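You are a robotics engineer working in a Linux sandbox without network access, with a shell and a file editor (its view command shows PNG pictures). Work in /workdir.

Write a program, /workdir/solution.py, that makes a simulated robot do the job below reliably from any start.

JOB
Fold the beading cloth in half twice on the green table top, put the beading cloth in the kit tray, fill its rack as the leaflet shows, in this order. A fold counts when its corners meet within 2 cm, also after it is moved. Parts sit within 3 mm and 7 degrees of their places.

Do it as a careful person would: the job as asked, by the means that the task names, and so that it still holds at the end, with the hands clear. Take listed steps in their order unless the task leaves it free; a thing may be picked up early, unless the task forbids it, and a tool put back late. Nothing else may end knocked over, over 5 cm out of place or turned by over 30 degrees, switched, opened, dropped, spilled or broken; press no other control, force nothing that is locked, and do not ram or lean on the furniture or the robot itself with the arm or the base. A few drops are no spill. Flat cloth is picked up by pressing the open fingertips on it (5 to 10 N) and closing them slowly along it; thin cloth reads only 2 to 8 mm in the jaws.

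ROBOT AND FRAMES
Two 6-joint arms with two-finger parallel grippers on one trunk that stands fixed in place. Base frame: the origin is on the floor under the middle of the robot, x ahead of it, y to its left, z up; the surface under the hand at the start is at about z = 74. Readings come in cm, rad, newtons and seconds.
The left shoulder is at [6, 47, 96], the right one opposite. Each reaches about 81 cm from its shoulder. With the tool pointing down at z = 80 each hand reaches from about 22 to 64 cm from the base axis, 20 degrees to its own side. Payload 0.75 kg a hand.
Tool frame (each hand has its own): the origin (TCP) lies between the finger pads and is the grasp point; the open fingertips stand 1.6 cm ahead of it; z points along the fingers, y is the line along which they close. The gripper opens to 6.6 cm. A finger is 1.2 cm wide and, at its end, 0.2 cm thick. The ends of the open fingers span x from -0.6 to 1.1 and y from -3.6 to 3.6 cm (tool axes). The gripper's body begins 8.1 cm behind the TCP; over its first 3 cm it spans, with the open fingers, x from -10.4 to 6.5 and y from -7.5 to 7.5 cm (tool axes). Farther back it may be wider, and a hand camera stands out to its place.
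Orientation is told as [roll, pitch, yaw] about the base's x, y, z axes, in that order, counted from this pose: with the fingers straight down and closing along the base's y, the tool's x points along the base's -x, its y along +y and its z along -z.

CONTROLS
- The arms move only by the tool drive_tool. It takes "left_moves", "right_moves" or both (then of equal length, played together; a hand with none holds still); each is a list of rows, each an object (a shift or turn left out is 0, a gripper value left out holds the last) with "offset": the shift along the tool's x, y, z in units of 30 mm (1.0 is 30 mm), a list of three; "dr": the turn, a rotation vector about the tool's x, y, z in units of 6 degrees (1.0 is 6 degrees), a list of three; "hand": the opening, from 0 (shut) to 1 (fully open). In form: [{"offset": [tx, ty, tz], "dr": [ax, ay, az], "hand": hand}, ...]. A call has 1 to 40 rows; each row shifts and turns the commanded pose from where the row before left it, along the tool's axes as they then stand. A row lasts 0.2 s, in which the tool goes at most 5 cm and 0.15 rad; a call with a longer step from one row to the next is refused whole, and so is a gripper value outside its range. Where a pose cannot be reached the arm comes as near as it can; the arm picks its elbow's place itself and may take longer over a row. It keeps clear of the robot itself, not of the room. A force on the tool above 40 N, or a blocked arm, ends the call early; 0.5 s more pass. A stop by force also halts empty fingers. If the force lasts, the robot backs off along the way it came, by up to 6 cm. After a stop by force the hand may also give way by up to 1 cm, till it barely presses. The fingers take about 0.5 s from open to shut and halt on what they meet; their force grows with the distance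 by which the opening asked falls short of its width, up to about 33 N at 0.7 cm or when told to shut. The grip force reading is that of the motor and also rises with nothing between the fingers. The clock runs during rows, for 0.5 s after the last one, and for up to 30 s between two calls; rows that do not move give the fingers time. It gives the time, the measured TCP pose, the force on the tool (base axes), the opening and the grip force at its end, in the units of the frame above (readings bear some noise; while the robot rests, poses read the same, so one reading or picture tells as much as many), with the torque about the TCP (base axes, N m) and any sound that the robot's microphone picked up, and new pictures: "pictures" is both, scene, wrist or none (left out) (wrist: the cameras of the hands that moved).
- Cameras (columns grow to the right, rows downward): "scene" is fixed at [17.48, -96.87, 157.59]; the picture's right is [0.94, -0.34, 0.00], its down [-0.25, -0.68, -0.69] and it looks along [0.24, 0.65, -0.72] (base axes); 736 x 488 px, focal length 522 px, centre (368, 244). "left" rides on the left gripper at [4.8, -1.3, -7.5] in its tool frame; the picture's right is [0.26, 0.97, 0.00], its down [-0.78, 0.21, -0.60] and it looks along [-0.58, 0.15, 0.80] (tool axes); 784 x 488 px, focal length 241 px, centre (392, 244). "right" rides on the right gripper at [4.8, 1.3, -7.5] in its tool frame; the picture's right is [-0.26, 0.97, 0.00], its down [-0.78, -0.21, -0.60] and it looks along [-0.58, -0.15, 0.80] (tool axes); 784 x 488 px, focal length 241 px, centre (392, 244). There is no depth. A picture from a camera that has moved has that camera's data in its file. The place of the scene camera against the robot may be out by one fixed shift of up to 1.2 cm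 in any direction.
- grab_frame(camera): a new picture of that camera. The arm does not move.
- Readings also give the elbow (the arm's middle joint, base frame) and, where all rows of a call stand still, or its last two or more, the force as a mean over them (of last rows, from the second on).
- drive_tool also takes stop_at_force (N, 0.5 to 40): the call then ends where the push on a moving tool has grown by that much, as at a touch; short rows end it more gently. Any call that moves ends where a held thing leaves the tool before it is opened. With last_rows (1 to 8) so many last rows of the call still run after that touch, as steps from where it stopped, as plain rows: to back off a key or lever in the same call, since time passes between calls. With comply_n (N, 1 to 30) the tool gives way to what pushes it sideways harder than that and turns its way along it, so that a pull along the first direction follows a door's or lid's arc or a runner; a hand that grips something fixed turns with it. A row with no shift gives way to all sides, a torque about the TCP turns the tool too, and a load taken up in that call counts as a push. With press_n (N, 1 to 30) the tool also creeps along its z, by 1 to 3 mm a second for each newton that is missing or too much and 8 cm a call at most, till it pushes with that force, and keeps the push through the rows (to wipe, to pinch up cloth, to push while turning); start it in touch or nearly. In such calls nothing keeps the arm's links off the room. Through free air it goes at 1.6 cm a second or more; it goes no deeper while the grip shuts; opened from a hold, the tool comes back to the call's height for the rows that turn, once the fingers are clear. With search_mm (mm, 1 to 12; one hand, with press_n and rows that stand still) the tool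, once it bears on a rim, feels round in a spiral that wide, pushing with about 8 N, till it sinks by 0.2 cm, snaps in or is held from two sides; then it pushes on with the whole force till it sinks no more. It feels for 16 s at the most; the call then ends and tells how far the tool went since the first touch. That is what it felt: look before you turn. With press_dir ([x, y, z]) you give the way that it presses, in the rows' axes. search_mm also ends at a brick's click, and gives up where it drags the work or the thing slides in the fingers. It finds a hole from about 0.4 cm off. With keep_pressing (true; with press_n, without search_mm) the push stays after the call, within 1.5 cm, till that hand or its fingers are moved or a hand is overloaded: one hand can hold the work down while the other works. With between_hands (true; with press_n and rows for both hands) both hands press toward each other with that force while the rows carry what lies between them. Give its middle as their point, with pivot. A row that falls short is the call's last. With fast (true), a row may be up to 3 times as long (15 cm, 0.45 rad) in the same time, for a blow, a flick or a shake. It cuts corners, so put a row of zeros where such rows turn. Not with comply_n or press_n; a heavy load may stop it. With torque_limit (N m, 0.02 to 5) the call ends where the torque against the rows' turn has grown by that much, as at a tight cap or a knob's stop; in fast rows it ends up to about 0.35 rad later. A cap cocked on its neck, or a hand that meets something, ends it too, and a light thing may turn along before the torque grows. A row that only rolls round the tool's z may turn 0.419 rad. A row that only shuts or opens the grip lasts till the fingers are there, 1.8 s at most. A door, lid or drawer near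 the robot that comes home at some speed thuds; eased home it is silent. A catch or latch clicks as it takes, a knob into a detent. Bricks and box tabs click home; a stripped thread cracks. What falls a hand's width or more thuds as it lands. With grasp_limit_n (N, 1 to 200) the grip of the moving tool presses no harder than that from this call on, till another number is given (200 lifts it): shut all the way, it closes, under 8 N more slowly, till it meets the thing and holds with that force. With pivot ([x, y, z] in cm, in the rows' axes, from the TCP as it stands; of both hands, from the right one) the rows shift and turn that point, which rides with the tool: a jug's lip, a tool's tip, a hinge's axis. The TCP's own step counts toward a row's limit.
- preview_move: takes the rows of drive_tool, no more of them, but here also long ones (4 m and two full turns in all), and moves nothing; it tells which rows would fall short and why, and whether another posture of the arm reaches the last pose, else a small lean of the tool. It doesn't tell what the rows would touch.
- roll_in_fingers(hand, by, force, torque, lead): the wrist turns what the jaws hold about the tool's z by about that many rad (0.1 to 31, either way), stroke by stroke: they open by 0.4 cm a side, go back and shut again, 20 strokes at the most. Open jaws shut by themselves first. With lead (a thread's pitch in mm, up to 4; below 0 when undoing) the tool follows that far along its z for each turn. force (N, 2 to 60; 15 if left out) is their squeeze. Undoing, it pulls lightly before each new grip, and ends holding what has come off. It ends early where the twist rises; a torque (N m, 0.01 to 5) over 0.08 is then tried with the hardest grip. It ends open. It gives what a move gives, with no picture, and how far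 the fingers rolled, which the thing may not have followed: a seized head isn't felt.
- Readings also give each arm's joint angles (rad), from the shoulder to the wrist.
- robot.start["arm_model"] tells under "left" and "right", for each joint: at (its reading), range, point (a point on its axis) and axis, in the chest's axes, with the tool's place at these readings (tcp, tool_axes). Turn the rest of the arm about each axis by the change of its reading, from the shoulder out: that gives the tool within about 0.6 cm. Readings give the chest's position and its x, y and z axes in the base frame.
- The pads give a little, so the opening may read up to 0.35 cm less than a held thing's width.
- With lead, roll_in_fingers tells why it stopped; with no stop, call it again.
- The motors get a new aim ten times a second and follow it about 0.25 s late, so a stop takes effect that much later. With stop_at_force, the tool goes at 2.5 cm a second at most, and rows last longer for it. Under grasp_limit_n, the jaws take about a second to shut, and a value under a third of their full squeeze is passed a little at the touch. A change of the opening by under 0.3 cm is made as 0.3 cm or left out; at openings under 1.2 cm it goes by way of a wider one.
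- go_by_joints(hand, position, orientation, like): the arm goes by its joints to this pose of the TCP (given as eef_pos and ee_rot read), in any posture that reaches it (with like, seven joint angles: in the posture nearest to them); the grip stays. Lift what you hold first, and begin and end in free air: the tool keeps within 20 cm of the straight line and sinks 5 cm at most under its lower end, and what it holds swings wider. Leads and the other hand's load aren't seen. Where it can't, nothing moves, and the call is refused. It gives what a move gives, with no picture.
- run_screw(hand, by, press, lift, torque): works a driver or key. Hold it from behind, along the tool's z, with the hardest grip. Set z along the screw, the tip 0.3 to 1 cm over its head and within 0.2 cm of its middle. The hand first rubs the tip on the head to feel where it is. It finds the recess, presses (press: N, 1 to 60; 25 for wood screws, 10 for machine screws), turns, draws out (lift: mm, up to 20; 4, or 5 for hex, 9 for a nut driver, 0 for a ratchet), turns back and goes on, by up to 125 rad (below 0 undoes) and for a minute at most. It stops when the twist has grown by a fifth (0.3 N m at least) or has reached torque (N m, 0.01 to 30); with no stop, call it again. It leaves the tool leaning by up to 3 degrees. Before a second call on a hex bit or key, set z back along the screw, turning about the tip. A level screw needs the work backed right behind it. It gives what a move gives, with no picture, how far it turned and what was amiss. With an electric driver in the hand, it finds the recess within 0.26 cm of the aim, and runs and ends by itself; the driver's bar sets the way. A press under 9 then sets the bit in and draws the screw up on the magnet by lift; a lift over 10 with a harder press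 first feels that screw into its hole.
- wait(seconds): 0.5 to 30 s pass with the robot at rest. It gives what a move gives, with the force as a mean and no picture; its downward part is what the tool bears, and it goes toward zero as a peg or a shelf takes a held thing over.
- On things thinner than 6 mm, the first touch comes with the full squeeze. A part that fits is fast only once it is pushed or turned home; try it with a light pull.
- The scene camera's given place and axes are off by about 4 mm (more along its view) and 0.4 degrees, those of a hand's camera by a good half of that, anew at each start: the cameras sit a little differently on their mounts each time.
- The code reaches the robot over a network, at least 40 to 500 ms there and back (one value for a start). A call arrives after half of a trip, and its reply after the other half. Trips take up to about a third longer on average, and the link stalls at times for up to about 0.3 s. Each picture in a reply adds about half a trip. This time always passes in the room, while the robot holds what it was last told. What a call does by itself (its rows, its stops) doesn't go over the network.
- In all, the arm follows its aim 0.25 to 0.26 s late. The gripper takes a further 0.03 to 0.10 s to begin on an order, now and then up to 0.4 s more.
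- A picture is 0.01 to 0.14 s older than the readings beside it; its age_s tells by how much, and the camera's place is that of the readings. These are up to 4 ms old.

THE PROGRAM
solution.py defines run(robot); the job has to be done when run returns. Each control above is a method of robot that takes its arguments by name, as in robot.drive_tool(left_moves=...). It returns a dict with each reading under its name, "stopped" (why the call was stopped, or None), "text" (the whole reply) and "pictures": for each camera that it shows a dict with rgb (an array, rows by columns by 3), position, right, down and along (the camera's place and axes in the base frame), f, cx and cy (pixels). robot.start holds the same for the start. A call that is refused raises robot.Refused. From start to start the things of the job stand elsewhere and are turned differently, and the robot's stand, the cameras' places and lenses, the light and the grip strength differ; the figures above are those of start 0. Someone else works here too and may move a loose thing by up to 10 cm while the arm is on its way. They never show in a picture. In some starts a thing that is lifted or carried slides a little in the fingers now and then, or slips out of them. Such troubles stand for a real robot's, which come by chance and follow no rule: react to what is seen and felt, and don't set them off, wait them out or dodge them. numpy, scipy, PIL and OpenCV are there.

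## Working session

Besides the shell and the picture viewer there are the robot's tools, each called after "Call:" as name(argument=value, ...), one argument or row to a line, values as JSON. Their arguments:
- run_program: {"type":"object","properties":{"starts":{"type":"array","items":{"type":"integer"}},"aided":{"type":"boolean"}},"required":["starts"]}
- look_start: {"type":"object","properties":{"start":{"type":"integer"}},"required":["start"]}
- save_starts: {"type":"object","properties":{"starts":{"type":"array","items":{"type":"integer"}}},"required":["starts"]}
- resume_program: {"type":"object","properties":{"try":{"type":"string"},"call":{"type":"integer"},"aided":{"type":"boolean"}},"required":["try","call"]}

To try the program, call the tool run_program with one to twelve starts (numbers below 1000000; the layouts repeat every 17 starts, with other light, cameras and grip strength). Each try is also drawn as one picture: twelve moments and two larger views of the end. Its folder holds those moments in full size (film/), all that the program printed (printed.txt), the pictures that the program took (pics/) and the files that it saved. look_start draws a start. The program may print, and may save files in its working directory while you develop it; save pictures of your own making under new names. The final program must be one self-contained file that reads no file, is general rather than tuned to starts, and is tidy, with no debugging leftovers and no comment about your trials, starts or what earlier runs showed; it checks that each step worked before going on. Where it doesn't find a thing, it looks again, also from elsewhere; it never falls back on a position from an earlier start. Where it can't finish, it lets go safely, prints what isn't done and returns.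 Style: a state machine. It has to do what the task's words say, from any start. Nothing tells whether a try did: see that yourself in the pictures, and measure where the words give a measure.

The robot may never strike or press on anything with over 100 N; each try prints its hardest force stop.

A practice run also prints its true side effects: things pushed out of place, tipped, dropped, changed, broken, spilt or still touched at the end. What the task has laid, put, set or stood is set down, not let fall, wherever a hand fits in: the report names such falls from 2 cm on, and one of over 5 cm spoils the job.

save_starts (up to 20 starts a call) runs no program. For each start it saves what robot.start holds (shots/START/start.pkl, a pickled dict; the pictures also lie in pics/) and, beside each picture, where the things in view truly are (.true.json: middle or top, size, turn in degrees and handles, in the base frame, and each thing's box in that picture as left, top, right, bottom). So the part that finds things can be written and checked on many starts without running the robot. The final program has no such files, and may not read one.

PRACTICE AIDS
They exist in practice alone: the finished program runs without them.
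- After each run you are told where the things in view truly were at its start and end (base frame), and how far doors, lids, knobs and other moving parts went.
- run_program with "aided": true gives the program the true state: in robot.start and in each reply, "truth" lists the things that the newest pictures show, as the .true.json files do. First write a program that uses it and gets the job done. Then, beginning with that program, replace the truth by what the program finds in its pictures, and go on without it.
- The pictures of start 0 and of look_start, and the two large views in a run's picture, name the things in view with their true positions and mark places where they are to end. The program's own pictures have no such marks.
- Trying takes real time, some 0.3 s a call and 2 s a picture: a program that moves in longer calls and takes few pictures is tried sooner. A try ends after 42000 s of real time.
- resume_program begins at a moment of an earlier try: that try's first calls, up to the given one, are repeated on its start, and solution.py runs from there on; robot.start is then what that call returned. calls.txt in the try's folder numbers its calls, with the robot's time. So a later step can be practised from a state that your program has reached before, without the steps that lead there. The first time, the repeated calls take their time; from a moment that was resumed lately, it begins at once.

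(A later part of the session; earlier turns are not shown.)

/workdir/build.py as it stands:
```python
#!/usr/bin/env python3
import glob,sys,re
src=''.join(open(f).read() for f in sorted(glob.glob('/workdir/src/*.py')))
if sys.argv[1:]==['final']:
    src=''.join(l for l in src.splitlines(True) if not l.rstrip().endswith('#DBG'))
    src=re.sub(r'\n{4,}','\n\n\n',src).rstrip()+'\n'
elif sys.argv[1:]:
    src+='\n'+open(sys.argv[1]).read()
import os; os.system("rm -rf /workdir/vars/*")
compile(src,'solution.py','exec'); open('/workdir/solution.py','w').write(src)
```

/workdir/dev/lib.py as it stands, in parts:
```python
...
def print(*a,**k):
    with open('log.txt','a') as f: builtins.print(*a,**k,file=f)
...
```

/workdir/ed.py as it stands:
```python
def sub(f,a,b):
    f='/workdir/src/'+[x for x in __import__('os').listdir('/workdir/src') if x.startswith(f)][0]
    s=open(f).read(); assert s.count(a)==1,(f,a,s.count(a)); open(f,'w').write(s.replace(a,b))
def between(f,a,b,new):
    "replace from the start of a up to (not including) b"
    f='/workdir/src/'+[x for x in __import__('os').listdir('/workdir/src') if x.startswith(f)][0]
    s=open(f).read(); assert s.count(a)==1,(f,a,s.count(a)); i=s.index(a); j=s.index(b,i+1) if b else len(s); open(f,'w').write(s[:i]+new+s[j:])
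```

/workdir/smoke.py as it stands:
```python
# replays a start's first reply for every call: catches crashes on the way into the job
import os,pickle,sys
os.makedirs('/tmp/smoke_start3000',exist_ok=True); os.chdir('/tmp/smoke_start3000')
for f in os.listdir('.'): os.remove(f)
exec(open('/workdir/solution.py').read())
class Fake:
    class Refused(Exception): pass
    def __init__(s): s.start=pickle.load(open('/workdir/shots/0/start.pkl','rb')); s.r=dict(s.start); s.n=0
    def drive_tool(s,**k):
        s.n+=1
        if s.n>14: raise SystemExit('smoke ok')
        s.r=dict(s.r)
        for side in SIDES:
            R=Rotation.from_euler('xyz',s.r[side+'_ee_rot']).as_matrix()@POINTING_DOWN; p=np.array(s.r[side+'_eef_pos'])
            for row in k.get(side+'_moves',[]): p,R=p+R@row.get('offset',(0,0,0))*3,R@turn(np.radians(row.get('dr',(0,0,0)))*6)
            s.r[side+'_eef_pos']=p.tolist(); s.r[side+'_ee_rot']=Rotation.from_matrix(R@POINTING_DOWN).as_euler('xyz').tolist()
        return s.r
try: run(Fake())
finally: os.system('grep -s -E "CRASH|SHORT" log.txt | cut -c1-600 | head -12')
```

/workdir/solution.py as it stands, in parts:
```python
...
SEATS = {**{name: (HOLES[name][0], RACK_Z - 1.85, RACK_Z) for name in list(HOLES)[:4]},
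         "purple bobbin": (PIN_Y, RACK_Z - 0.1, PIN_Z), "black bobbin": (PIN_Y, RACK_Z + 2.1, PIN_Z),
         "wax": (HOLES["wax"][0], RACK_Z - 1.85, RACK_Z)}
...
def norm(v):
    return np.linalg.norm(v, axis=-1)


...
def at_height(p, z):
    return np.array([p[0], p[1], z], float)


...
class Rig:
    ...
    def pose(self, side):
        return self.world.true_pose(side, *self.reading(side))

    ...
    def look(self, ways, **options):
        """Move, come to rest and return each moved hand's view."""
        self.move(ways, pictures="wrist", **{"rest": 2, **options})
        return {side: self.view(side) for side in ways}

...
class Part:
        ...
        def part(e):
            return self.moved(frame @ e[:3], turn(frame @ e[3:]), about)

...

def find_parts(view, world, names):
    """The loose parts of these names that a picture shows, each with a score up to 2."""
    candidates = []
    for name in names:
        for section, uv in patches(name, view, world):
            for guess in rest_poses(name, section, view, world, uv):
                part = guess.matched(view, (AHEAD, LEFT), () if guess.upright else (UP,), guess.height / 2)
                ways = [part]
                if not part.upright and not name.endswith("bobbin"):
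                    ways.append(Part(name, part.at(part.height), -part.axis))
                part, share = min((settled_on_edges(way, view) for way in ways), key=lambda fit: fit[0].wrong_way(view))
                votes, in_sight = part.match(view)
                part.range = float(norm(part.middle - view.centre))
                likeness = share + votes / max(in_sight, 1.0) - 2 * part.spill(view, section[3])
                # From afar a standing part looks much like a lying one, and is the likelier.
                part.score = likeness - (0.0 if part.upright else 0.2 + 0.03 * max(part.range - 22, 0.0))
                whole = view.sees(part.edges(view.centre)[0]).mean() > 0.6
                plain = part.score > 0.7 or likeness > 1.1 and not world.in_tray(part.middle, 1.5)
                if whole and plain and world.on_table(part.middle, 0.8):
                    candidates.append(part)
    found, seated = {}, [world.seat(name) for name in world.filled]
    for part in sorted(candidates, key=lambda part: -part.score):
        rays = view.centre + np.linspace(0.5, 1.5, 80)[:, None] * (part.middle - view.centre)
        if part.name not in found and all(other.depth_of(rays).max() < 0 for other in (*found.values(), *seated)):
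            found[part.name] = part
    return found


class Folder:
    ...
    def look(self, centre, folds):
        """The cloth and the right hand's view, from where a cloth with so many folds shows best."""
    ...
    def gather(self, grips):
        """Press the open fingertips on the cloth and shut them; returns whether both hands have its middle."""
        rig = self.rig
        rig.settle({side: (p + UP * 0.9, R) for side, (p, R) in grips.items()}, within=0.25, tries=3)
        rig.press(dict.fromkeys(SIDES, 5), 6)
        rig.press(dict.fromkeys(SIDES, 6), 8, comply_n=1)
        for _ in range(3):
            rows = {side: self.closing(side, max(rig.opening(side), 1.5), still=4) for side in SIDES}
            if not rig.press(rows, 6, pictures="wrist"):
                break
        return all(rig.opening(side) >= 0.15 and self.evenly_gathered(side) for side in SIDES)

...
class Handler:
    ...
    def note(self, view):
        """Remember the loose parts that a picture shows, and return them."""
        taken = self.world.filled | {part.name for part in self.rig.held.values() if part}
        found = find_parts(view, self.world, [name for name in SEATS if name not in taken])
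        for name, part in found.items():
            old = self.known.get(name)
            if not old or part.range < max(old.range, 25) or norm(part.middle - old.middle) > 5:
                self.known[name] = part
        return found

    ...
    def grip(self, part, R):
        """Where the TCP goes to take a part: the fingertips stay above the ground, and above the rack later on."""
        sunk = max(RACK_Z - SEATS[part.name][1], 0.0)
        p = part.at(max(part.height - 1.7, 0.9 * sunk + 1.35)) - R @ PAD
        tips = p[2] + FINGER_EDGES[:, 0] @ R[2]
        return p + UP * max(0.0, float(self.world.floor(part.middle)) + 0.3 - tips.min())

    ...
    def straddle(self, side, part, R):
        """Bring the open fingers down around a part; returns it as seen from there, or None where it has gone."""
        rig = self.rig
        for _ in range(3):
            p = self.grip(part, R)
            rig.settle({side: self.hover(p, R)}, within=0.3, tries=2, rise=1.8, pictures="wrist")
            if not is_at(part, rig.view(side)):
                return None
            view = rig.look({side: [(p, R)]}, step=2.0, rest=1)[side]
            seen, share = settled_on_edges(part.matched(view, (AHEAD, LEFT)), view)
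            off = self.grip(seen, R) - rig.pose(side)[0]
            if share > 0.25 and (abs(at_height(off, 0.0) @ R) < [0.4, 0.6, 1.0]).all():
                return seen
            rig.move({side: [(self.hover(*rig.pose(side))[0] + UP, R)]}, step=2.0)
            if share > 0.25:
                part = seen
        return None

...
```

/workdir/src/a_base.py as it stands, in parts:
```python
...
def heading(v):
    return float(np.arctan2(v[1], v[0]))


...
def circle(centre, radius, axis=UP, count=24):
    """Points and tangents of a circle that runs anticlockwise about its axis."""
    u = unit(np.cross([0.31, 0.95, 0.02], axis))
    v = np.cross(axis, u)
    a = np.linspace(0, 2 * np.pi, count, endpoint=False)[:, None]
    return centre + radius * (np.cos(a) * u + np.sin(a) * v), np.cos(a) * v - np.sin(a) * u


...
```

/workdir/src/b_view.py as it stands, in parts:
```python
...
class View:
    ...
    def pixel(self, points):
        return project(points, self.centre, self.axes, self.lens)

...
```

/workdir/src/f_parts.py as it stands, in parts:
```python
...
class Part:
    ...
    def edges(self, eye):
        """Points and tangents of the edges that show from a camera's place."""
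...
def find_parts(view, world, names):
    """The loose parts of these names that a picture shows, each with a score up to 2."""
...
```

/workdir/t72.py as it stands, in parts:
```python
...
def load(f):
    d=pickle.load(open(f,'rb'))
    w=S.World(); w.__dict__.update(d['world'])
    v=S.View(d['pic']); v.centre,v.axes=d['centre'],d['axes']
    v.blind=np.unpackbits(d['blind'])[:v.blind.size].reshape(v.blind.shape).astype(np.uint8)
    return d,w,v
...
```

Call:
run_program(
  starts=[9424,9501,9502,9503,9504,9505,9506,9507],
  aided=true,
)

```text
start 9424: the program ran to its end; ended at 284 s after 103 calls; force stops 0; side effects: none; picture: runs/062_start9424/film.png
truly, at the start (base frame, cm): beading cloth middle [49.6, 0.8, 74.1], its own corners [[32.3, 16.8, 74.1], [33.8, -15.5, 74.1], [66.1, -14.5, 74.1], [64.5, 17.7, 74.1]], 100% lying open; green table top top [59.5, 3.0, 74.0], turned -90.0 degrees; kit tray top [55.0, -30.5, 74.5], turned -90.0 degrees; sample tube middle [60.6, 35.7, 77.2], turned -172.0 degrees; sample tube middle [32.8, 32.9, 77.2], turned -83.0 degrees; sample tube middle [41.4, 51.8, 77.2], turned -52.0 degrees; needle case middle [38.1, 35.2, 77.2], turned -90.0 degrees; thread bobbin middle [56.8, 44.3, 75.1], turned 25.0 degrees; thread bobbin middle [52.5, 27.3, 75.1], turned -8.0 degrees; beeswax cake middle [34.6, 40.2, 75.7], turned -114.0 degrees; kit tray middle [51.0, -30.5, 77.5], turned -90.0 degrees
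truly, at the end (base frame, cm): beading cloth middle [53.9, -30.7, 75.0], its own corners [[46.1, -22.9, 74.8], [46.2, -23.0, 74.9], [46.1, -23.4, 75.1], [46.5, -23.4, 74.6]], 27% lying open; green table top top [59.5, 3.0, 74.0], turned -90.0 degrees; kit tray top [55.0, -30.5, 74.5], turned -90.0 degrees; sample tube middle [60.6, 35.7, 77.2], turned -172.0 degrees; sample tube middle [32.8, 32.9, 77.2], turned -83.0 degrees; sample tube middle [41.4, 51.8, 77.2], turned -52.0 degrees; needle case middle [38.1, 35.2, 77.2], turned -90.0 degrees; thread bobbin middle [56.8, 44.3, 75.1], turned 25.0 degrees; thread bobbin middle [52.5, 27.3, 75.1], turned -8.0 degrees; beeswax cake middle [34.7, 0.7, 75.7], turned -91.0 degrees; kit tray middle [51.0, -30.5, 77.5], turned -90.0 degrees
Stopping: the step 'pick' keeps failing.
Not done: put the red tube in the rack, put the green tube in the rack, put the blue tube in the rack, put the needle case in the rack, put the purple bobbin in the rack, put the black bobbin in the rack, put the wax in the rack.

start 9501: the program ran to its end; ended at 239 s after 101 calls; force stops 0; side effects: none; picture: runs/062_start9501/film.png
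truly, at the start (base frame, cm): beading cloth middle [46.3, -4.5, 74.1], its own corners [[27.9, 10.4, 74.1], [31.5, -21.8, 74.1], [63.7, -18.7, 74.1], [60.0, 13.4, 74.1]], 100% lying open; green table top top [54.5, -2.0, 74.0], turned -90.0 degrees; sample tube middle [50.8, 26.3, 77.2], turned 79.0 degrees; sample tube middle [30.0, 39.1, 77.2], turned -110.0 degrees; sample tube middle [56.5, 24.2, 77.2], turned 105.0 degrees; needle case middle [45.8, 22.3, 77.2], turned -90.0 degrees; thread bobbin middle [60.4, 32.4, 75.1], turned 180.0 degrees; thread bobbin middle [49.6, 36.2, 75.1], turned -59.0 degrees; beeswax cake middle [39.6, 41.2, 75.7], turned 174.0 degrees; kit tray middle [46.0, -35.5, 77.5], turned -90.0 degrees
truly, at the end (base frame, cm): beading cloth middle [49.3, -35.7, 75.0], its own corners [[42.0, -27.4, 74.8], [41.5, -27.9, 74.9], [41.6, -28.1, 75.2], [42.2, -28.0, 74.6]], 27% lying open; green table top top [54.5, -2.0, 74.0], turned -90.0 degrees; kit tray top [50.0, -35.5, 74.5], turned -90.0 degrees; sample tube middle [50.8, 26.3, 77.2], turned 79.0 degrees; sample tube middle [30.0, 39.1, 77.2], turned -110.0 degrees; sample tube middle [56.5, 24.2, 77.2], turned 105.0 degrees; needle case middle [45.8, 22.3, 77.2], turned -90.0 degrees; thread bobbin middle [60.4, 32.4, 75.1], turned 180.0 degrees; thread bobbin middle [49.6, 36.2, 75.1], turned -59.0 degrees; beeswax cake middle [33.5, -45.0, 76.3], turned 144.0 degrees; kit tray middle [46.0, -35.5, 77.5], turned -90.0 degrees
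Not done: put the red tube in the rack, put the green tube in the rack, put the blue tube in the rack, put the needle case in the rack, put the purple bobbin in the rack, put the black bobbin in the rack.

start 9502: the program ran to its end; ended at 242 s after 95 calls; force stops 0; side effects: none; picture: runs/062_start9502/film.png
truly, at the start (base frame, cm): beading cloth middle [40.2, 5.6, 74.1], its own corners [[23.6, 22.4, 74.1], [23.6, -9.9, 74.1], [55.9, -10.5, 74.1], [55.9, 21.8, 74.1]], 100% lying open; green table top top [49.5, 3.0, 74.0], turned -90.0 degrees; kit tray top [45.0, -30.5, 74.5], turned -90.0 degrees; sample tube middle [30.8, 23.7, 77.2], turned -73.0 degrees; sample tube middle [32.5, 41.9, 77.2], turned 15.0 degrees; sample tube middle [29.0, 32.2, 77.2], turned 11.0 degrees; needle case middle [26.1, 36.3, 77.2], turned -105.0 degrees; thread bobbin middle [46.3, 28.8, 75.1], turned 165.0 degrees; thread bobbin middle [49.0, 47.4, 75.1], turned 49.0 degrees; beeswax cake middle [37.5, 50.8, 75.7], turned -109.0 degrees; kit tray middle [41.0, -30.5, 77.5], turned -90.0 degrees
truly, at the end (base frame, cm): beading cloth middle [43.6, -30.4, 75.0], its own corners [[35.6, -22.4, 74.8], [35.6, -22.9, 75.0], [35.5, -23.7, 75.2], [36.1, -22.7, 74.6]], 27% lying open; green table top top [49.5, 3.0, 74.0], turned -90.0 degrees; kit tray top [45.0, -30.6, 74.5], turned -90.0 degrees; sample tube middle [30.8, 23.7, 77.2], turned -73.0 degrees; sample tube middle [32.5, 41.9, 77.2], turned 15.0 degrees; sample tube middle [29.0, 32.2, 77.2], turned 11.0 degrees; needle case middle [26.1, 36.3, 77.2], turned -105.0 degrees; thread bobbin middle [46.3, 28.8, 75.1], turned 165.0 degrees; thread bobbin middle [49.0, 47.4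, 75.1], turned 49.0 degrees; beeswax cake middle [28.4, -40.1, 76.3], turned 110.0 degrees; kit tray middle [41.0, -30.6, 77.5], turned -90.0 degrees; leaflet middle [69.9, -32.0, 87.3], turned -90.0 degrees
Not done: put the red tube in the rack, put the green tube in the rack, put the blue tube in the rack, put the needle case in the rack, put the purple bobbin in the rack, put the black bobbin in the rack.

start 9503: the program ran to its end; ended at 386 s after 189 calls; force stops 0; side effects: none; picture: runs/062_start9503/film.png
truly, at the start (base frame, cm): beading cloth middle [44.0, -3.5, 74.1], its own corners [[25.8, 11.6, 74.1], [28.9, -20.6, 74.1], [61.1, -18.0, 74.1], [58.0, 14.2, 74.1]], 100% lying open; green table top top [54.5, -2.0, 74.0], turned -90.0 degrees; kit tray top [50.0, -35.5, 74.5], turned -90.0 degrees; sample tube middle [43.9, 29.5, 77.2], turned -24.0 degrees; sample tube middle [60.3, 28.6, 77.2], turned 61.0 degrees; sample tube middle [33.1, 22.4, 77.2], turned 148.0 degrees; needle case middle [43.4, 19.3, 77.2], turned -96.0 degrees; thread bobbin middle [27.0, 18.9, 75.1], turned 99.0 degrees; thread bobbin middle [48.9, 23.3, 75.1], turned 152.0 degrees; beeswax cake middle [55.8, 21.7, 75.7], turned -166.0 degrees; kit tray middle [46.0, -35.5, 77.5], turned -90.0 degrees
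truly, at the end (base frame, cm): beading cloth middle [48.5, -35.3, 75.0], its own corners [[40.0, -27.7, 74.8], [40.3, -28.1, 74.9], [40.5, -28.7, 75.2], [40.5, -28.2, 74.6]], 27% lying open; green table top top [54.5, -2.0, 74.0], turned -90.0 degrees; kit tray top [49.9, -35.6, 74.5], turned -90.0 degrees; sample tube middle [43.9, 29.5, 77.2], turned -24.0 degrees; sample tube middle [60.3, 28.6, 77.2], turned 61.0 degrees; sample tube middle [33.1, 22.4, 77.2], turned 148.0 degrees; needle case middle [43.4, 19.3, 77.2], turned -96.0 degrees; thread bobbin middle [27.0, 18.9, 75.1], turned 99.0 degrees; thread bobbin middle [48.9, 23.3, 75.1], turned 152.0 degrees; beeswax cake middle [33.3, -45.1, 76.3], turned -143.0 degrees; kit tray middle [45.9, -35.6, 77.5], turned -90.0 degrees
Not done: put the red tube in the rack, put the green tube in the rack, put the blue tube in the rack, put the needle case in the rack, put the purple bobbin in the rack, put the black bobbin in the rack.

start 9504: the program ran to its end; ended at 228 s after 100 calls; force stops 0; side effects: none; picture: runs/062_start9504/film.png
truly, at the start (base frame, cm): beading cloth middle [43.1, -0.8, 74.1], its own corners [[25.3, 14.8, 74.1], [27.6, -17.5, 74.1], [59.9, -15.7, 74.1], [57.5, 16.5, 74.1]], 100% lying open; green table top top [54.5, -2.0, 74.0], turned -90.0 degrees; kit tray top [50.0, -35.5, 74.5], turned -90.0 degrees; sample tube middle [45.4, 28.0, 77.2], turned -21.0 degrees; sample tube middle [46.6, 37.7, 77.2], turned -137.0 degrees; sample tube middle [60.1, 34.9, 77.2], turned 57.0 degrees; needle case middle [29.8, 27.4, 77.2], turned -75.0 degrees; thread bobbin middle [39.8, 34.6, 75.1], turned -140.0 degrees; thread bobbin middle [30.2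, 40.5, 75.1], turned 169.0 degrees; beeswax cake middle [35.4, 22.7, 75.7], turned -44.0 degrees; kit tray middle [46.0, -35.5, 77.5], turned -90.0 degrees
truly, at the end (base frame, cm): beading cloth middle [48.4, -35.3, 75.0], its own corners [[39.9, -27.7, 74.8], [40.6, -27.9, 74.9], [40.4, -28.6, 75.2], [40.3, -28.2, 74.6]], 27% lying open; green table top top [54.5, -2.0, 74.0], turned -90.0 degrees; kit tray top [50.0, -35.5, 74.5], turned -90.0 degrees; sample tube middle [45.4, 28.0, 77.2], turned -21.0 degrees; sample tube middle [46.6, 37.7, 77.2], turned -137.0 degrees; sample tube middle [60.1, 34.9, 77.2], turned 57.0 degrees; needle case middle [29.8, 27.4, 77.2], turned -75.0 degrees; thread bobbin middle [39.8, 34.6, 75.1], turned -140.0 degrees; thread bobbin middle [30.2, 40.5, 75.1], turned 169.0 degrees; beeswax cake middle [33.5, -45.1, 76.3], turned -35.0 degrees; kit tray middle [46.0, -35.5, 77.5], turned -90.0 degrees
Not done: put the red tube in the rack, put the green tube in the rack, put the blue tube in the rack, put the needle case in the rack, put the purple bobbin in the rack, put the black bobbin in the rack.

start 9505: the program ran to its end; ended at 227 s after 95 calls; force stops 0; side effects: none; picture: runs/062_start9505/film.png
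truly, at the start (base frame, cm): beading cloth middle [38.9, 1.9, 74.1], its own corners [[21.8, 18.2, 74.1], [22.9, -14.2, 74.1], [55.2, -13.7, 74.1], [54.1, 18.6, 74.1]], 100% lying open; green table top top [49.5, 3.0, 74.0], turned -90.0 degrees; kit tray top [45.0, -30.5, 74.5], turned -90.0 degrees; sample tube middle [32.9, 26.0, 77.2], turned 72.0 degrees; sample tube middle [52.4, 30.8, 77.2], turned -77.0 degrees; sample tube middle [32.3, 40.4, 77.2], turned -54.0 degrees; needle case middle [37.2, 35.8, 77.2], turned -64.0 degrees; thread bobbin middle [37.5, 29.0, 75.1], turned 85.0 degrees; thread bobbin middle [44.9, 41.6, 75.1], turned 65.0 degrees; beeswax cake middle [36.6, 55.4, 75.7], turned 62.0 degrees; kit tray middle [41.0, -30.5, 77.5], turned -90.0 degrees
truly, at the end (base frame, cm): beading cloth middle [43.8, -31.1, 75.0], its own corners [[35.6, -23.4, 74.8], [35.8, -23.5, 74.9], [36.1, -24.0, 75.1], [36.2, -24.0, 74.6]], 26% lying open; green table top top [49.5, 3.0, 74.0], turned -90.0 degrees; kit tray top [45.0, -30.5, 74.5], turned -90.0 degrees; sample tube middle [32.9, 26.0, 77.2], turned 72.0 degrees; sample tube middle [52.4, 30.8, 77.2], turned -77.0 degrees; sample tube middle [32.3, 40.4, 77.2], turned -54.0 degrees; needle case middle [37.2, 35.8, 77.2], turned -64.0 degrees; thread bobbin middle [37.5, 29.0, 75.1], turned 85.0 degrees; thread bobbin middle [44.9, 41.6, 75.1], turned 65.0 degrees; beeswax cake middle [28.4, -40.0, 76.3], turned -70.0 degrees; kit tray middle [41.0, -30.5, 77.5], turned -90.0 degrees; leaflet middle [69.4, -31.2, 87.3], turned -91.0 degrees
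Not done: put the red tube in the rack, put the green tube in the rack, put the blue tube in the rack, put the needle case in the rack, put the purple bobbin in the rack, put the black bobbin in the rack.

start 9506: the program ran to its end; ended at 226 s after 97 calls; force stops 0; side effects: none; picture: runs/062_start9506/film.png
truly, at the start (base frame, cm): beading cloth middle [45.4, -3.2, 74.1], its own corners [[26.7, 11.4, 74.1], [30.9, -20.7, 74.1], [63.0, -17.2, 74.1], [58.8, 14.9, 74.1]], 100% lying open; green table top top [54.5, -2.0, 74.0], turned -90.0 degrees; kit tray top [50.0, -35.5, 74.5], turned -90.0 degrees; sample tube middle [42.2, 32.1, 77.2], turned 40.0 degrees; sample tube middle [35.0, 19.2, 77.2], turned -174.0 degrees; sample tube middle [40.8, 19.1, 77.2], turned 44.0 degrees; needle case middle [33.6, 35.0, 77.2], turned -117.0 degrees; thread bobbin middle [35.0, 44.6, 75.1], turned 138.0 degrees; thread bobbin middle [48.4, 41.5, 75.1], turned -67.0 degrees; beeswax cake middle [30.6, 26.5, 75.7], turned -24.0 degrees; kit tray middle [46.0, -35.5, 77.5], turned -90.0 degrees
truly, at the end (base frame, cm): beading cloth middle [48.7, -35.2, 75.0], its own corners [[40.0, -27.8, 74.8], [40.6, -28.0, 74.9], [40.5, -28.7, 75.3], [40.5, -28.2, 74.6]], 27% lying open; green table top top [54.5, -2.0, 74.0], turned -90.0 degrees; kit tray top [50.0, -35.5, 74.5], turned -90.0 degrees; sample tube middle [42.2, 32.1, 77.2], turned 40.0 degrees; sample tube middle [35.0, 19.2, 77.2], turned -174.0 degrees; sample tube middle [40.8, 19.1, 77.2], turned 44.0 degrees; needle case middle [33.6, 35.0, 77.2], turned -117.0 degrees; thread bobbin middle [35.0, 44.6, 75.1], turned 138.0 degrees; thread bobbin middle [48.4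, 41.5, 75.1], turned -67.0 degrees; beeswax cake middle [33.5, -45.1, 76.3], turned -33.0 degrees; kit tray middle [46.0, -35.5, 77.5], turned -90.0 degrees
Not done: put the red tube in the rack, put the green tube in the rack, put the blue tube in the rack, put the needle case in the rack, put the purple bobbin in the rack, put the black bobbin in the rack.

start 9507: the program ran to its end; ended at 254 s after 112 calls; force stops 0; side effects: none; picture: runs/062_start9507/film.png
truly, at the start (base frame, cm): beading cloth middle [44.9, -0.8, 74.1], its own corners [[27.8, 15.5, 74.1], [28.8, -16.8, 74.1], [61.1, -16.4, 74.1], [60.1, 15.9, 74.1]], 100% lying open; green table top top [54.5, -2.0, 74.0], turned -90.0 degrees; kit tray top [50.0, -35.5, 74.5], turned -90.0 degrees; sample tube middle [32.6, 49.4, 77.2], turned -91.0 degrees; sample tube middle [34.0, 26.2, 77.2], turned 34.0 degrees; sample tube middle [37.0, 38.4, 77.2], turned -169.0 degrees; needle case middle [47.4, 19.1, 77.2], turned -80.0 degrees; thread bobbin middle [37.8, 47.8, 75.1], turned -40.0 degrees; thread bobbin middle [43.0, 23.6, 75.1], turned -31.0 degrees; beeswax cake middle [56.9, 22.9, 75.7], turned -15.0 degrees; kit tray middle [46.0, -35.5, 77.5], turned -90.0 degrees
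truly, at the end (base frame, cm): 
Not done: put the red tube in the rack, put the green tube in the rack, put the blue tube in the rack, put the needle case in the rack, put the purple bobbin in the rack, put the black bobbin in the rack.
```

```bash
cd /workdir && cp solution.py x_062.py && cp final_059.py solution.py && sed -i 's/^import solution as S/import x_062 as S/' t72.py && for d in runs/062_start*; do echo -n "${d#*start}: $(grep -h LAIDWAX $d/log.txt) | "; awk '/^GO ON/{f=1} f' $d/log.txt | grep "^STATE" | grep -v NEXT_PART | awk '{printf "%s ", substr($2,1,4)}'; echo; done
cat > t73.py <<'E'
import glob,pickle,numpy as np
from multiprocessing import Pool
from t72 import *
if __name__=='__main__':
    with Pool(2) as P: R=[r for r in P.map(one,sorted(glob.glob('runs/062_start*/v*.pkl')),5) if r]
    pickle.dump(R,open('wax2.pkl','wb'))
    for s in sorted({r[0].split('/')[1] for r in R}):
        print(s[-4:],' '.join('%s:%.0f:%+.2f'%(r[0].split('/')[-1][1:4],r[2],r[4][0]-r[3][0]) for r in R if s in r[0] and r[1]>70 and r[2]<24 and min(r[3][0],r[4][0])>-9))
E
OMP_NUM_THREADS=1 python3 t73.py
```

```text
9424: LAIDWAX True | PICK PICK PICK PICK PICK PICK PICK PICK PICK PICK PICK PICK PICK PICK PICK PICK 
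9501: LAIDWAX True | PICK PICK SET_ PICK SEAT 
9502: LAIDWAX True | PICK PICK SET_ PICK SEAT 
9503: LAIDWAX True | PICK PICK RECO PICK SET_ PICK SEAR PICK SET_ PICK SET_ PICK SET_ PICK SET_ PICK SEAT 
9504: LAIDWAX True | PICK PICK SET_ PICK SEAT 
9505: LAIDWAX True | PICK PICK SET_ PICK SEAT 
9506: LAIDWAX True | PICK PICK SET_ PICK SEAT 
9507: LAIDWAX True | PICK PICK SET_ PICK SEAT 
9424 055:17:+0.29 056:17:+0.23 057:16:+0.42 058:16:+0.38 059:16:+0.29 060:16:+0.41 061:17:+0.56 062:20:+0.33 063:20:+0.13 064:11:+0.60 066:20:+0.21 067:11:+0.61 069:20:+0.21 070:11:+0.54 072:20:+0.08 073:16:+0.47 074:20:-0.03 075:16:+0.46 076:20:+0.09 077:16:+0.42 078:20:+0.06 079:16:+0.52 080:20:+0.09 081:16:+0.50 082:20:-0.04 083:16:+0.32 084:20:+0.00
9501 062:16:+0.44 063:16:+0.36 064:16:+0.32 065:16:+0.32 066:16:+0.25 067:16:+0.16 068:16:+0.30 069:19:+0.36 071:19:+0.22 072:10:-0.03 079:17:-0.50 080:15:-0.57 082:16:-0.61 083:11:-0.69
9502 056:16:+0.55 057:16:+0.24 058:16:+0.42 059:16:+0.36 060:16:+0.22 061:16:+0.36 062:16:+0.34 063:19:+0.31 065:19:+0.38 066:11:-0.05 072:17:-0.77 073:16:-0.63 075:16:-0.72 076:11:-0.66
9503 060:17:+0.42 061:17:+0.17 062:17:+0.25 063:17:+0.41 064:17:+0.23 065:17:+0.21 066:17:+0.39 067:19:+0.52 069:20:+0.37 073:18:+0.25 075:17:+0.25 076:11:+0.56 083:18:+0.33 084:20:+0.36 085:20:+0.32 086:12:+0.00 088:20:+0.40 089:12:+0.01 092:21:+0.83 094:18:+0.23 095:16:+0.25 096:9:+0.47 102:16:+0.19 103:17:+0.31 105:17:+0.30 106:10:+0.30 112:17:+0.17 113:17:+0.37 115:18:+0.36 116:12:+0.36 124:18:+0.46 125:20:+0.22 127:20:+0.40 128:12:+0.08
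9504 055:16:+0.52 056:16:+0.22 057:16:+0.13 058:16:+0.42 059:16:+0.28 060:16:+0.22 061:16:+0.32 062:19:+0.36 064:20:+0.22 065:11:-0.06 067:20:+0.32 068:11:+0.01 075:18:-0.48 076:16:-0.54 078:16:-0.53 079:11:-0.34
9505 057:16:+0.29 058:16:+0.20 059:16:+0.19 060:16:+0.31 061:16:+0.25 062:16:+0.35 063:17:+0.29 064:19:+0.14 066:20:+0.46 067:11:-0.07 074:17:-0.74 075:16:-0.57 077:17:-0.65 078:10:-0.76
9506 056:16:+0.46 057:17:+0.23 058:17:+0.34 059:16:+0.24 060:16:+0.19 061:17:+0.21 062:17:+0.30 063:20:+0.32 065:20:+0.38 066:11:+0.07 073:18:-0.51 074:16:-0.52 076:16:-0.53 077:11:-0.38
9507 069:18:+0.08 071:16:+0.22 072:17:+0.27 073:16:+0.28 074:16:+0.16 075:17:+0.48 076:16:+0.19 077:16:+0.37 078:19:+0.38 079:20:+0.21 080:11:-0.02 087:18:-0.73 088:16:-0.59 090:17:-0.62 091:11:-0.69
```

```bash
cd /workdir && cat > t74.py <<'E'
import sys,cv2
from t72 import *
tiles=[]
for a in sys.argv[1:]:
    s,n=a.split(':'); f=glob.glob(f'runs/062_start{s}/v{int(n):03d}_*.pkl')[-1]
    d,w,v=load(f); t=[t for t in d['truth'] if 'wax' in t['name']][0]
    p=S.find_parts(v,w,['wax']).get('wax')
    c=v.pixel(np.array(t['centre'])); k=3
    im=cv2.resize(d['pic']['rgb'],None,fx=k,fy=k,interpolation=cv2.INTER_CUBIC)
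    if p:
        for u in v.pixel(p.edges(v.centre)[0]): cv2.circle(im,tuple(np.round((u+.5)*k-.5).astype(int).tolist()),1,(0,0,255),-1)
    x,y=(c*k).astype(int); im=np.pad(im,((200,200),(200,200),(0,0)))[y+200-130:y+200+130,x+200-130:x+200+130].copy()
    cv2.putText(im,a+(' %s %.0f %.2f'%('up' if p.upright else 'ly',np.degrees(S.heading(p.axis)),p.score) if p else ''),(2,14),0,0.45,(255,0,0),1)
    tiles.append(im)
while len(tiles)%6: tiles.append(tiles[0]*0)
cv2.imwrite('v/a.png',np.vstack([np.hstack(tiles[i:i+6]) for i in range(0,len(tiles),6)])[...,::-1])
E
OMP_NUM_THREADS=1 python3 t74.py 9424:61 9424:62 9424:64 9424:72 9424:73 9424:74 9503:67 9503:73 9503:76 9503:83 9503:86 9503:96 9503:102 9503:106 9503:112 9503:116 9503:124 9503:128; awk '/^GO ON/{f=1} f' runs/062_start9503/log.txt | grep -E "^STATE (PICK|SET|RECO|SEAR)|STOOD|EVENT|     held |^  \[" | sed -E 's/^  \[([0-9]+)\].*/\1/; s/STATE //; s/ wax//; s/ +/ /g' | tr '\n' ' ' | cut -c1-1500
```

```text
PICK 66 PICK 67 68 69 70 EVENT the left arm fell short RECOVER 71 72 PICK 73 74 75 76 77 SET_DOWN 78  held [-2.56 -0. 0.69] [57.29 0.09] 0.85 0.77 79 80 81 STOOD [34. 0.02 75.87] [-49.69 -28.52] 82 83 PICK 84 85 86 87 88 89 90 91 92 SEARCH 93 PICK 94 95 96 97 SET_DOWN 98  held [3.34 0.02 0.2 ] [-57.02 -0.09] 0.37 0.68 99 100 STOOD [34.04 -0.12 75.94] [ 40.4 -40.63] 101 102 PICK 103 104 105 106 107 SET_DOWN 108  held [ 3.25 -0.02 0.59] [-57.13 0.05] 0.38 0.76 109 110 STOOD [34.17 -0. 75.72] [28.87 49.49] 111 112 PICK 113 114 115 116 117 118 SET_DOWN 119  held [-2.76 0.01 0.83] [57.29 0.04] 0.82 0.84 120 121 122 STOOD [34.06 0.02 75.86] [-49.66 -28.59] 123 124 PICK 125 126 127 128 129 SET_DOWN 130  held [-2.92 -0.03 2.81] [44.43 -0.06] 0.42 0.53 131 132 STOOD [34.42 0.11 73.99] [ 0.01 -0.47] 133 134 PICK 135 136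 137 138 139 140 141  held [0.32 0.01 3.67] [ 0.27 -0.01] 0.80 0.82 142 143 144 145 146 147 148 149 150 151 
```

View /workdir/v/a.png

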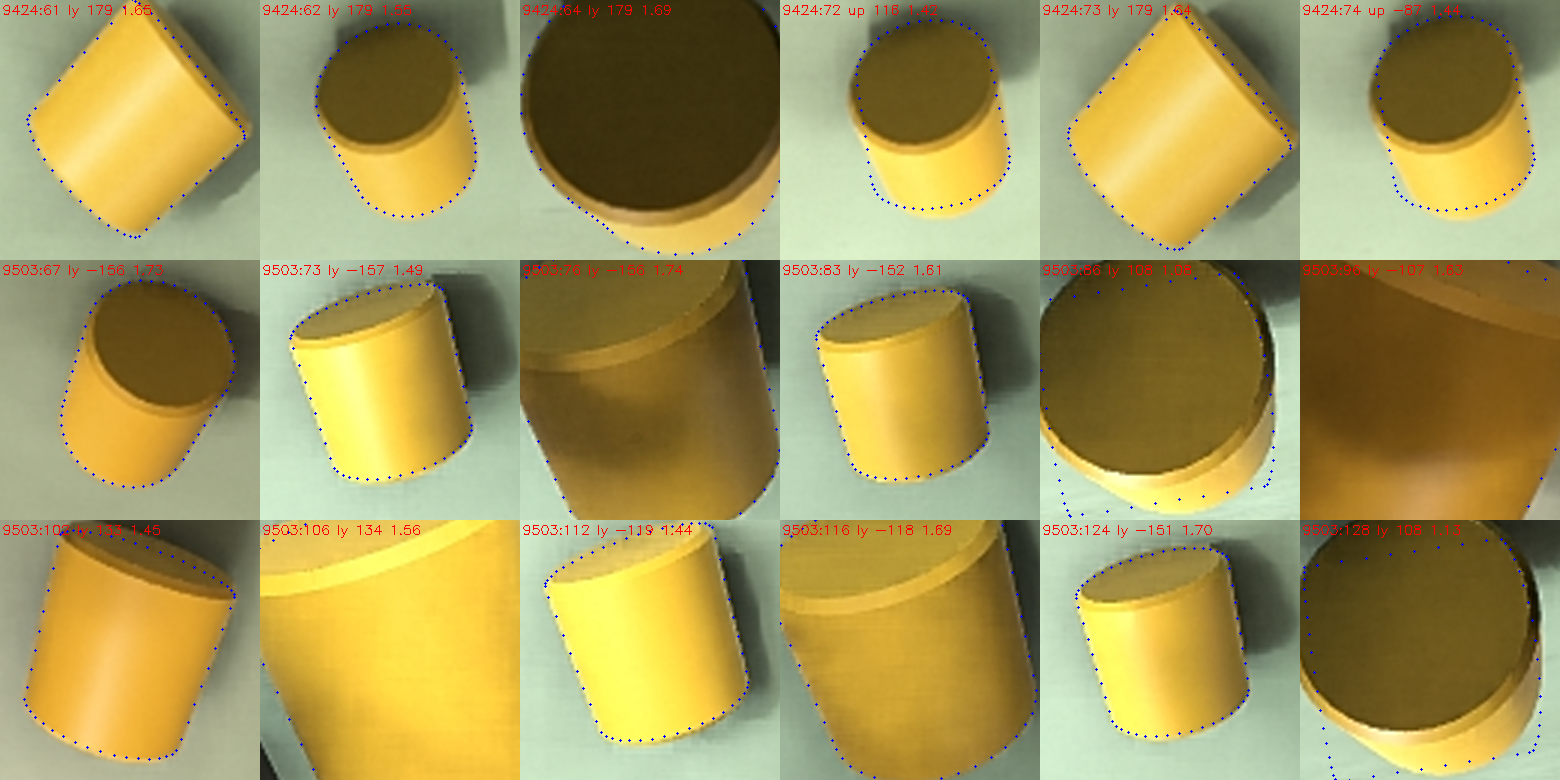

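```bash
cd /workdir && awk '/^GO ON/{f=1} f' runs/062_start9424/log.txt | sed -n '8,34p' | grep -v "^     view\|^STATE NEXT" | cut -c1-150; PYTHONPATH=. python3 - <<'E'
from ed import *
sub('f','''def find_parts(view, world, names):
    """The loose parts of these names that a picture shows, each with a score up to 2."""
''','''def find_parts(view, world, names, lying=()):
    """The loose parts of these names that a picture shows, each with a score up to 2.

    From afar or at a slant a standing part looks much like a lying one. It is
    the likelier, except for the names in lying, which were seen to lie.
    """
''')
sub('f','''                # From afar a standing part looks much like a lying one, and is the likelier.
                part.score = likeness - (0.0 if part.upright else 0.03 * max(part.range - 15.5, 0.0))
''','''                doubt = 0.15 if name in lying else 0.03 * max(part.range - 15.5, 0.0)
                part.score = likeness - (doubt if part.upright == (name in lying) else 0.0)
''')
sub('h','''        found = find_parts(view, self.world, [name for name in SEATS if name not in taken])
''','''        lying = [name for name, part in self.known.items() if not part.upright and part.range < 18.5]
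        found = find_parts(view, self.world, [name for name in SEATS if name not in taken], lying)
''')
E
./build.py && cp solution.py x_new.py && cp final_059.py solution.py
cat > t75.py <<'E'
import glob,pickle,numpy as np
from multiprocessing import Pool
from collections import Counter
from t72 import load
import x_new as N, final_059 as O
KIND={'tube':'sample tube','case':'needle case','bbin':'thread bobbin','wax':'beeswax cake'}
def one(f):
    try:
        d=pickle.load(open(f,'rb'))
        if d['held']: return []
        T=[t for t in d['truth'] or [] if t['name'] in KIND.values() and np.linalg.norm(np.array(t['centre'])-d['centre'])<23 and t['centre'][1]>-12]
        if not T: return []
        d,w,v=load(f); out=[]
        names=[n for n in N.SEATS if n not in w.filled and any(t['name']==KIND[n[-4:]] for t in T)]
        for tag,M in (('old',O),('new',N)):
            found=M.find_parts(v,w,names)
            for t in T:
                m=[p for n,p in found.items() if KIND[n[-4:]]==t['name'] and np.linalg.norm((p.middle-t['centre'])[:2])<2.5]
                out.append((tag,t['name'],'lying' if t.get('tilt',0)>45 else 'standing','missed' if not m else 'right' if m[0].upright==(t.get('tilt',0)<=45) else 'WRONG',f))
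        return out
    except Exception as e: return []
if __name__=='__main__':
    fs=sorted(glob.glob('runs/05[013]_start*/v*.pkl')+glob.glob('runs/04[6-9]_start*/v*.pkl')+glob.glob('runs/06[12]_start*/v*.pkl'))
    print(len(fs))
    with Pool(2) as P: R=sum(P.map(one,fs,10),[])
    pickle.dump(R,open('cls.pkl','wb'))
    C=Counter(r[:4] for r in R)
    for k in sorted({r[1:3] for r in R}): print(k,*[(tag,[C[(tag,*k,x)] for x in ('right','WRONG','missed')]) for tag in ('old','new')])
E
time OMP_NUM_THREADS=1 timeout 560 python3 t75.py
```

```text
STATE PICK wax
PREVIEW every row is in reach
  [62] t190.1 w258 n14 r [27.01  0.89 84.  ] -0.09 F2.1 T0.11 o5.69 g0.1 pictures 
     found wax [34.35  0.99] LYING 1.6; black bobbin [53.05 28.33]  1.3; purple bobbin [57.59 45.98]  1.2;
  [63] t193.5 w262 n6 r [26.83  1.23 84.03] 0.48 F2.1 T0.08 o5.69 g0.1 pictures 
     settle {'r': (array([ 0.15, -0.13, -0.03]), array([-0.48,  0.3 ,  0.14]))}
     is_at [-0.06  0.12  0.1 ] 0.75 14.4/15.3
  [64] t195.9 w263 n6 r [32.36  0.48 76.34] -1.04 F8.1 T0.05 o5.65 g0.1 pictures 
AT wax right [-0.52  0.69 -0.31] 0.77 lean 38
  [65] t198.3 w265 n6 r [26.31  0.13 83.7 ] -1.58 F-4.3 T-0.11 o5.69 g0.0 
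  [66] t200.4 w266 n6 r [26.74  0.82 84.02] 0.19 F2.4 T0.08 o5.69 g0.1 pictures 
     settle {'r': (array([-0.02,  0.25, -0.02]), array([-0.19, -0.11,  0.14]))}
     is_at [0.21 0.22 0.07] 0.54 14.8/15.4
  [67] t202.8 w268 n6 r [32.08  0.52 76.37] -1.10 F7.0 T-0.00 o5.67 g0.0 pictures 
AT wax right [-0.69  0.74 -0.16] 0.77 lean 38
  [68] t205.2 w270 n6 r [26.1   0.43 83.69] -1.47 F-3.4 T-0.12 o5.69 g0.1 
  [69] t207.3 w271 n6 r [26.68  1.23 84.17] -0.16 F2.5 T0.07 o5.69 g0.0 pictures 
     settle {'r': (array([ 0.08, -0.04, -0.17]), array([ 0.17,  0.17, -0.14]))}
     is_at [0.11 0.21 0.12] 0.62 14.7/15.3
  [70] t209.6 w273 n6 r [32.06  0.67 76.38] -1.12 F6.9 T0.09 o5.63 g0.1 pictures 
4427
real	9m20.012s
user	0m0.441s
sys	0m0.061s
```

```bash
cd /workdir && pkill -f t75.py; cmp solution.py final_059.py && echo "solution = final_059"; PYTHONPATH=. python3 - <<'E'
from ed import *
sub('h','''        rig = self.rig
        for _ in range(3):
            p = self.grip(part, R)
''','''        rig, lag = self.rig, np.zeros(3)
        for _ in range(3):
            p = self.grip(part, R)
''')
sub('h','''            view = rig.look({side: [(p, R)]}, step=2.0, rest=1)[side]
''','''            view = rig.look({side: [(p + lag, R)]}, step=2.0, rest=1)[side]
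            lag = np.clip(lag + at_height(p - rig.pose(side)[0], 0.0), -0.7, 0.7)  # the next try makes up for it
''')
E
sed -i "s/    print(len(fs))/    fs=[f for i,f in enumerate(fs) if i%4==0 or '\/06' in f]; print(len(fs),flush=True)/" t75.py
time OMP_NUM_THREADS=1 timeout 570 python3 t75.py
```

```text
solution = final_059
1415
('beeswax cake', 'lying') ('old', [96, 55, 7]) ('new', [114, 37, 7])
('beeswax cake', 'standing') ('old', [148, 0, 68]) ('new', [148, 0, 68])
('needle case', 'lying') ('old', [2, 0, 1]) ('new', [3, 0, 0])
('needle case', 'standing') ('old', [79, 4, 95]) ('new', [79, 4, 95])
('sample tube', 'standing') ('old', [231, 1, 114]) ('new', [231, 1, 114])
('thread bobbin', 'standing') ('old', [183, 0, 130]) ('new', [183, 0, 130])
real	4m21.728s
user	8m19.581s
sys	0m10.276s
```

```bash
cd /workdir && cp src/* src_ctx14/ && ./build.py e32.py && python3 lint.py; OMP_NUM_THREADS=1 python3 smoke.py 2>&1 | tail -2 | cut -c1-100
```

```text
unused ['_np', 'info', 'pairs', 'why']
long []
Stopping: the step 'find tray' keeps failing.
Not done: fold the cloth twice with its corners together, put the cloth in the tray, put the red tub
```

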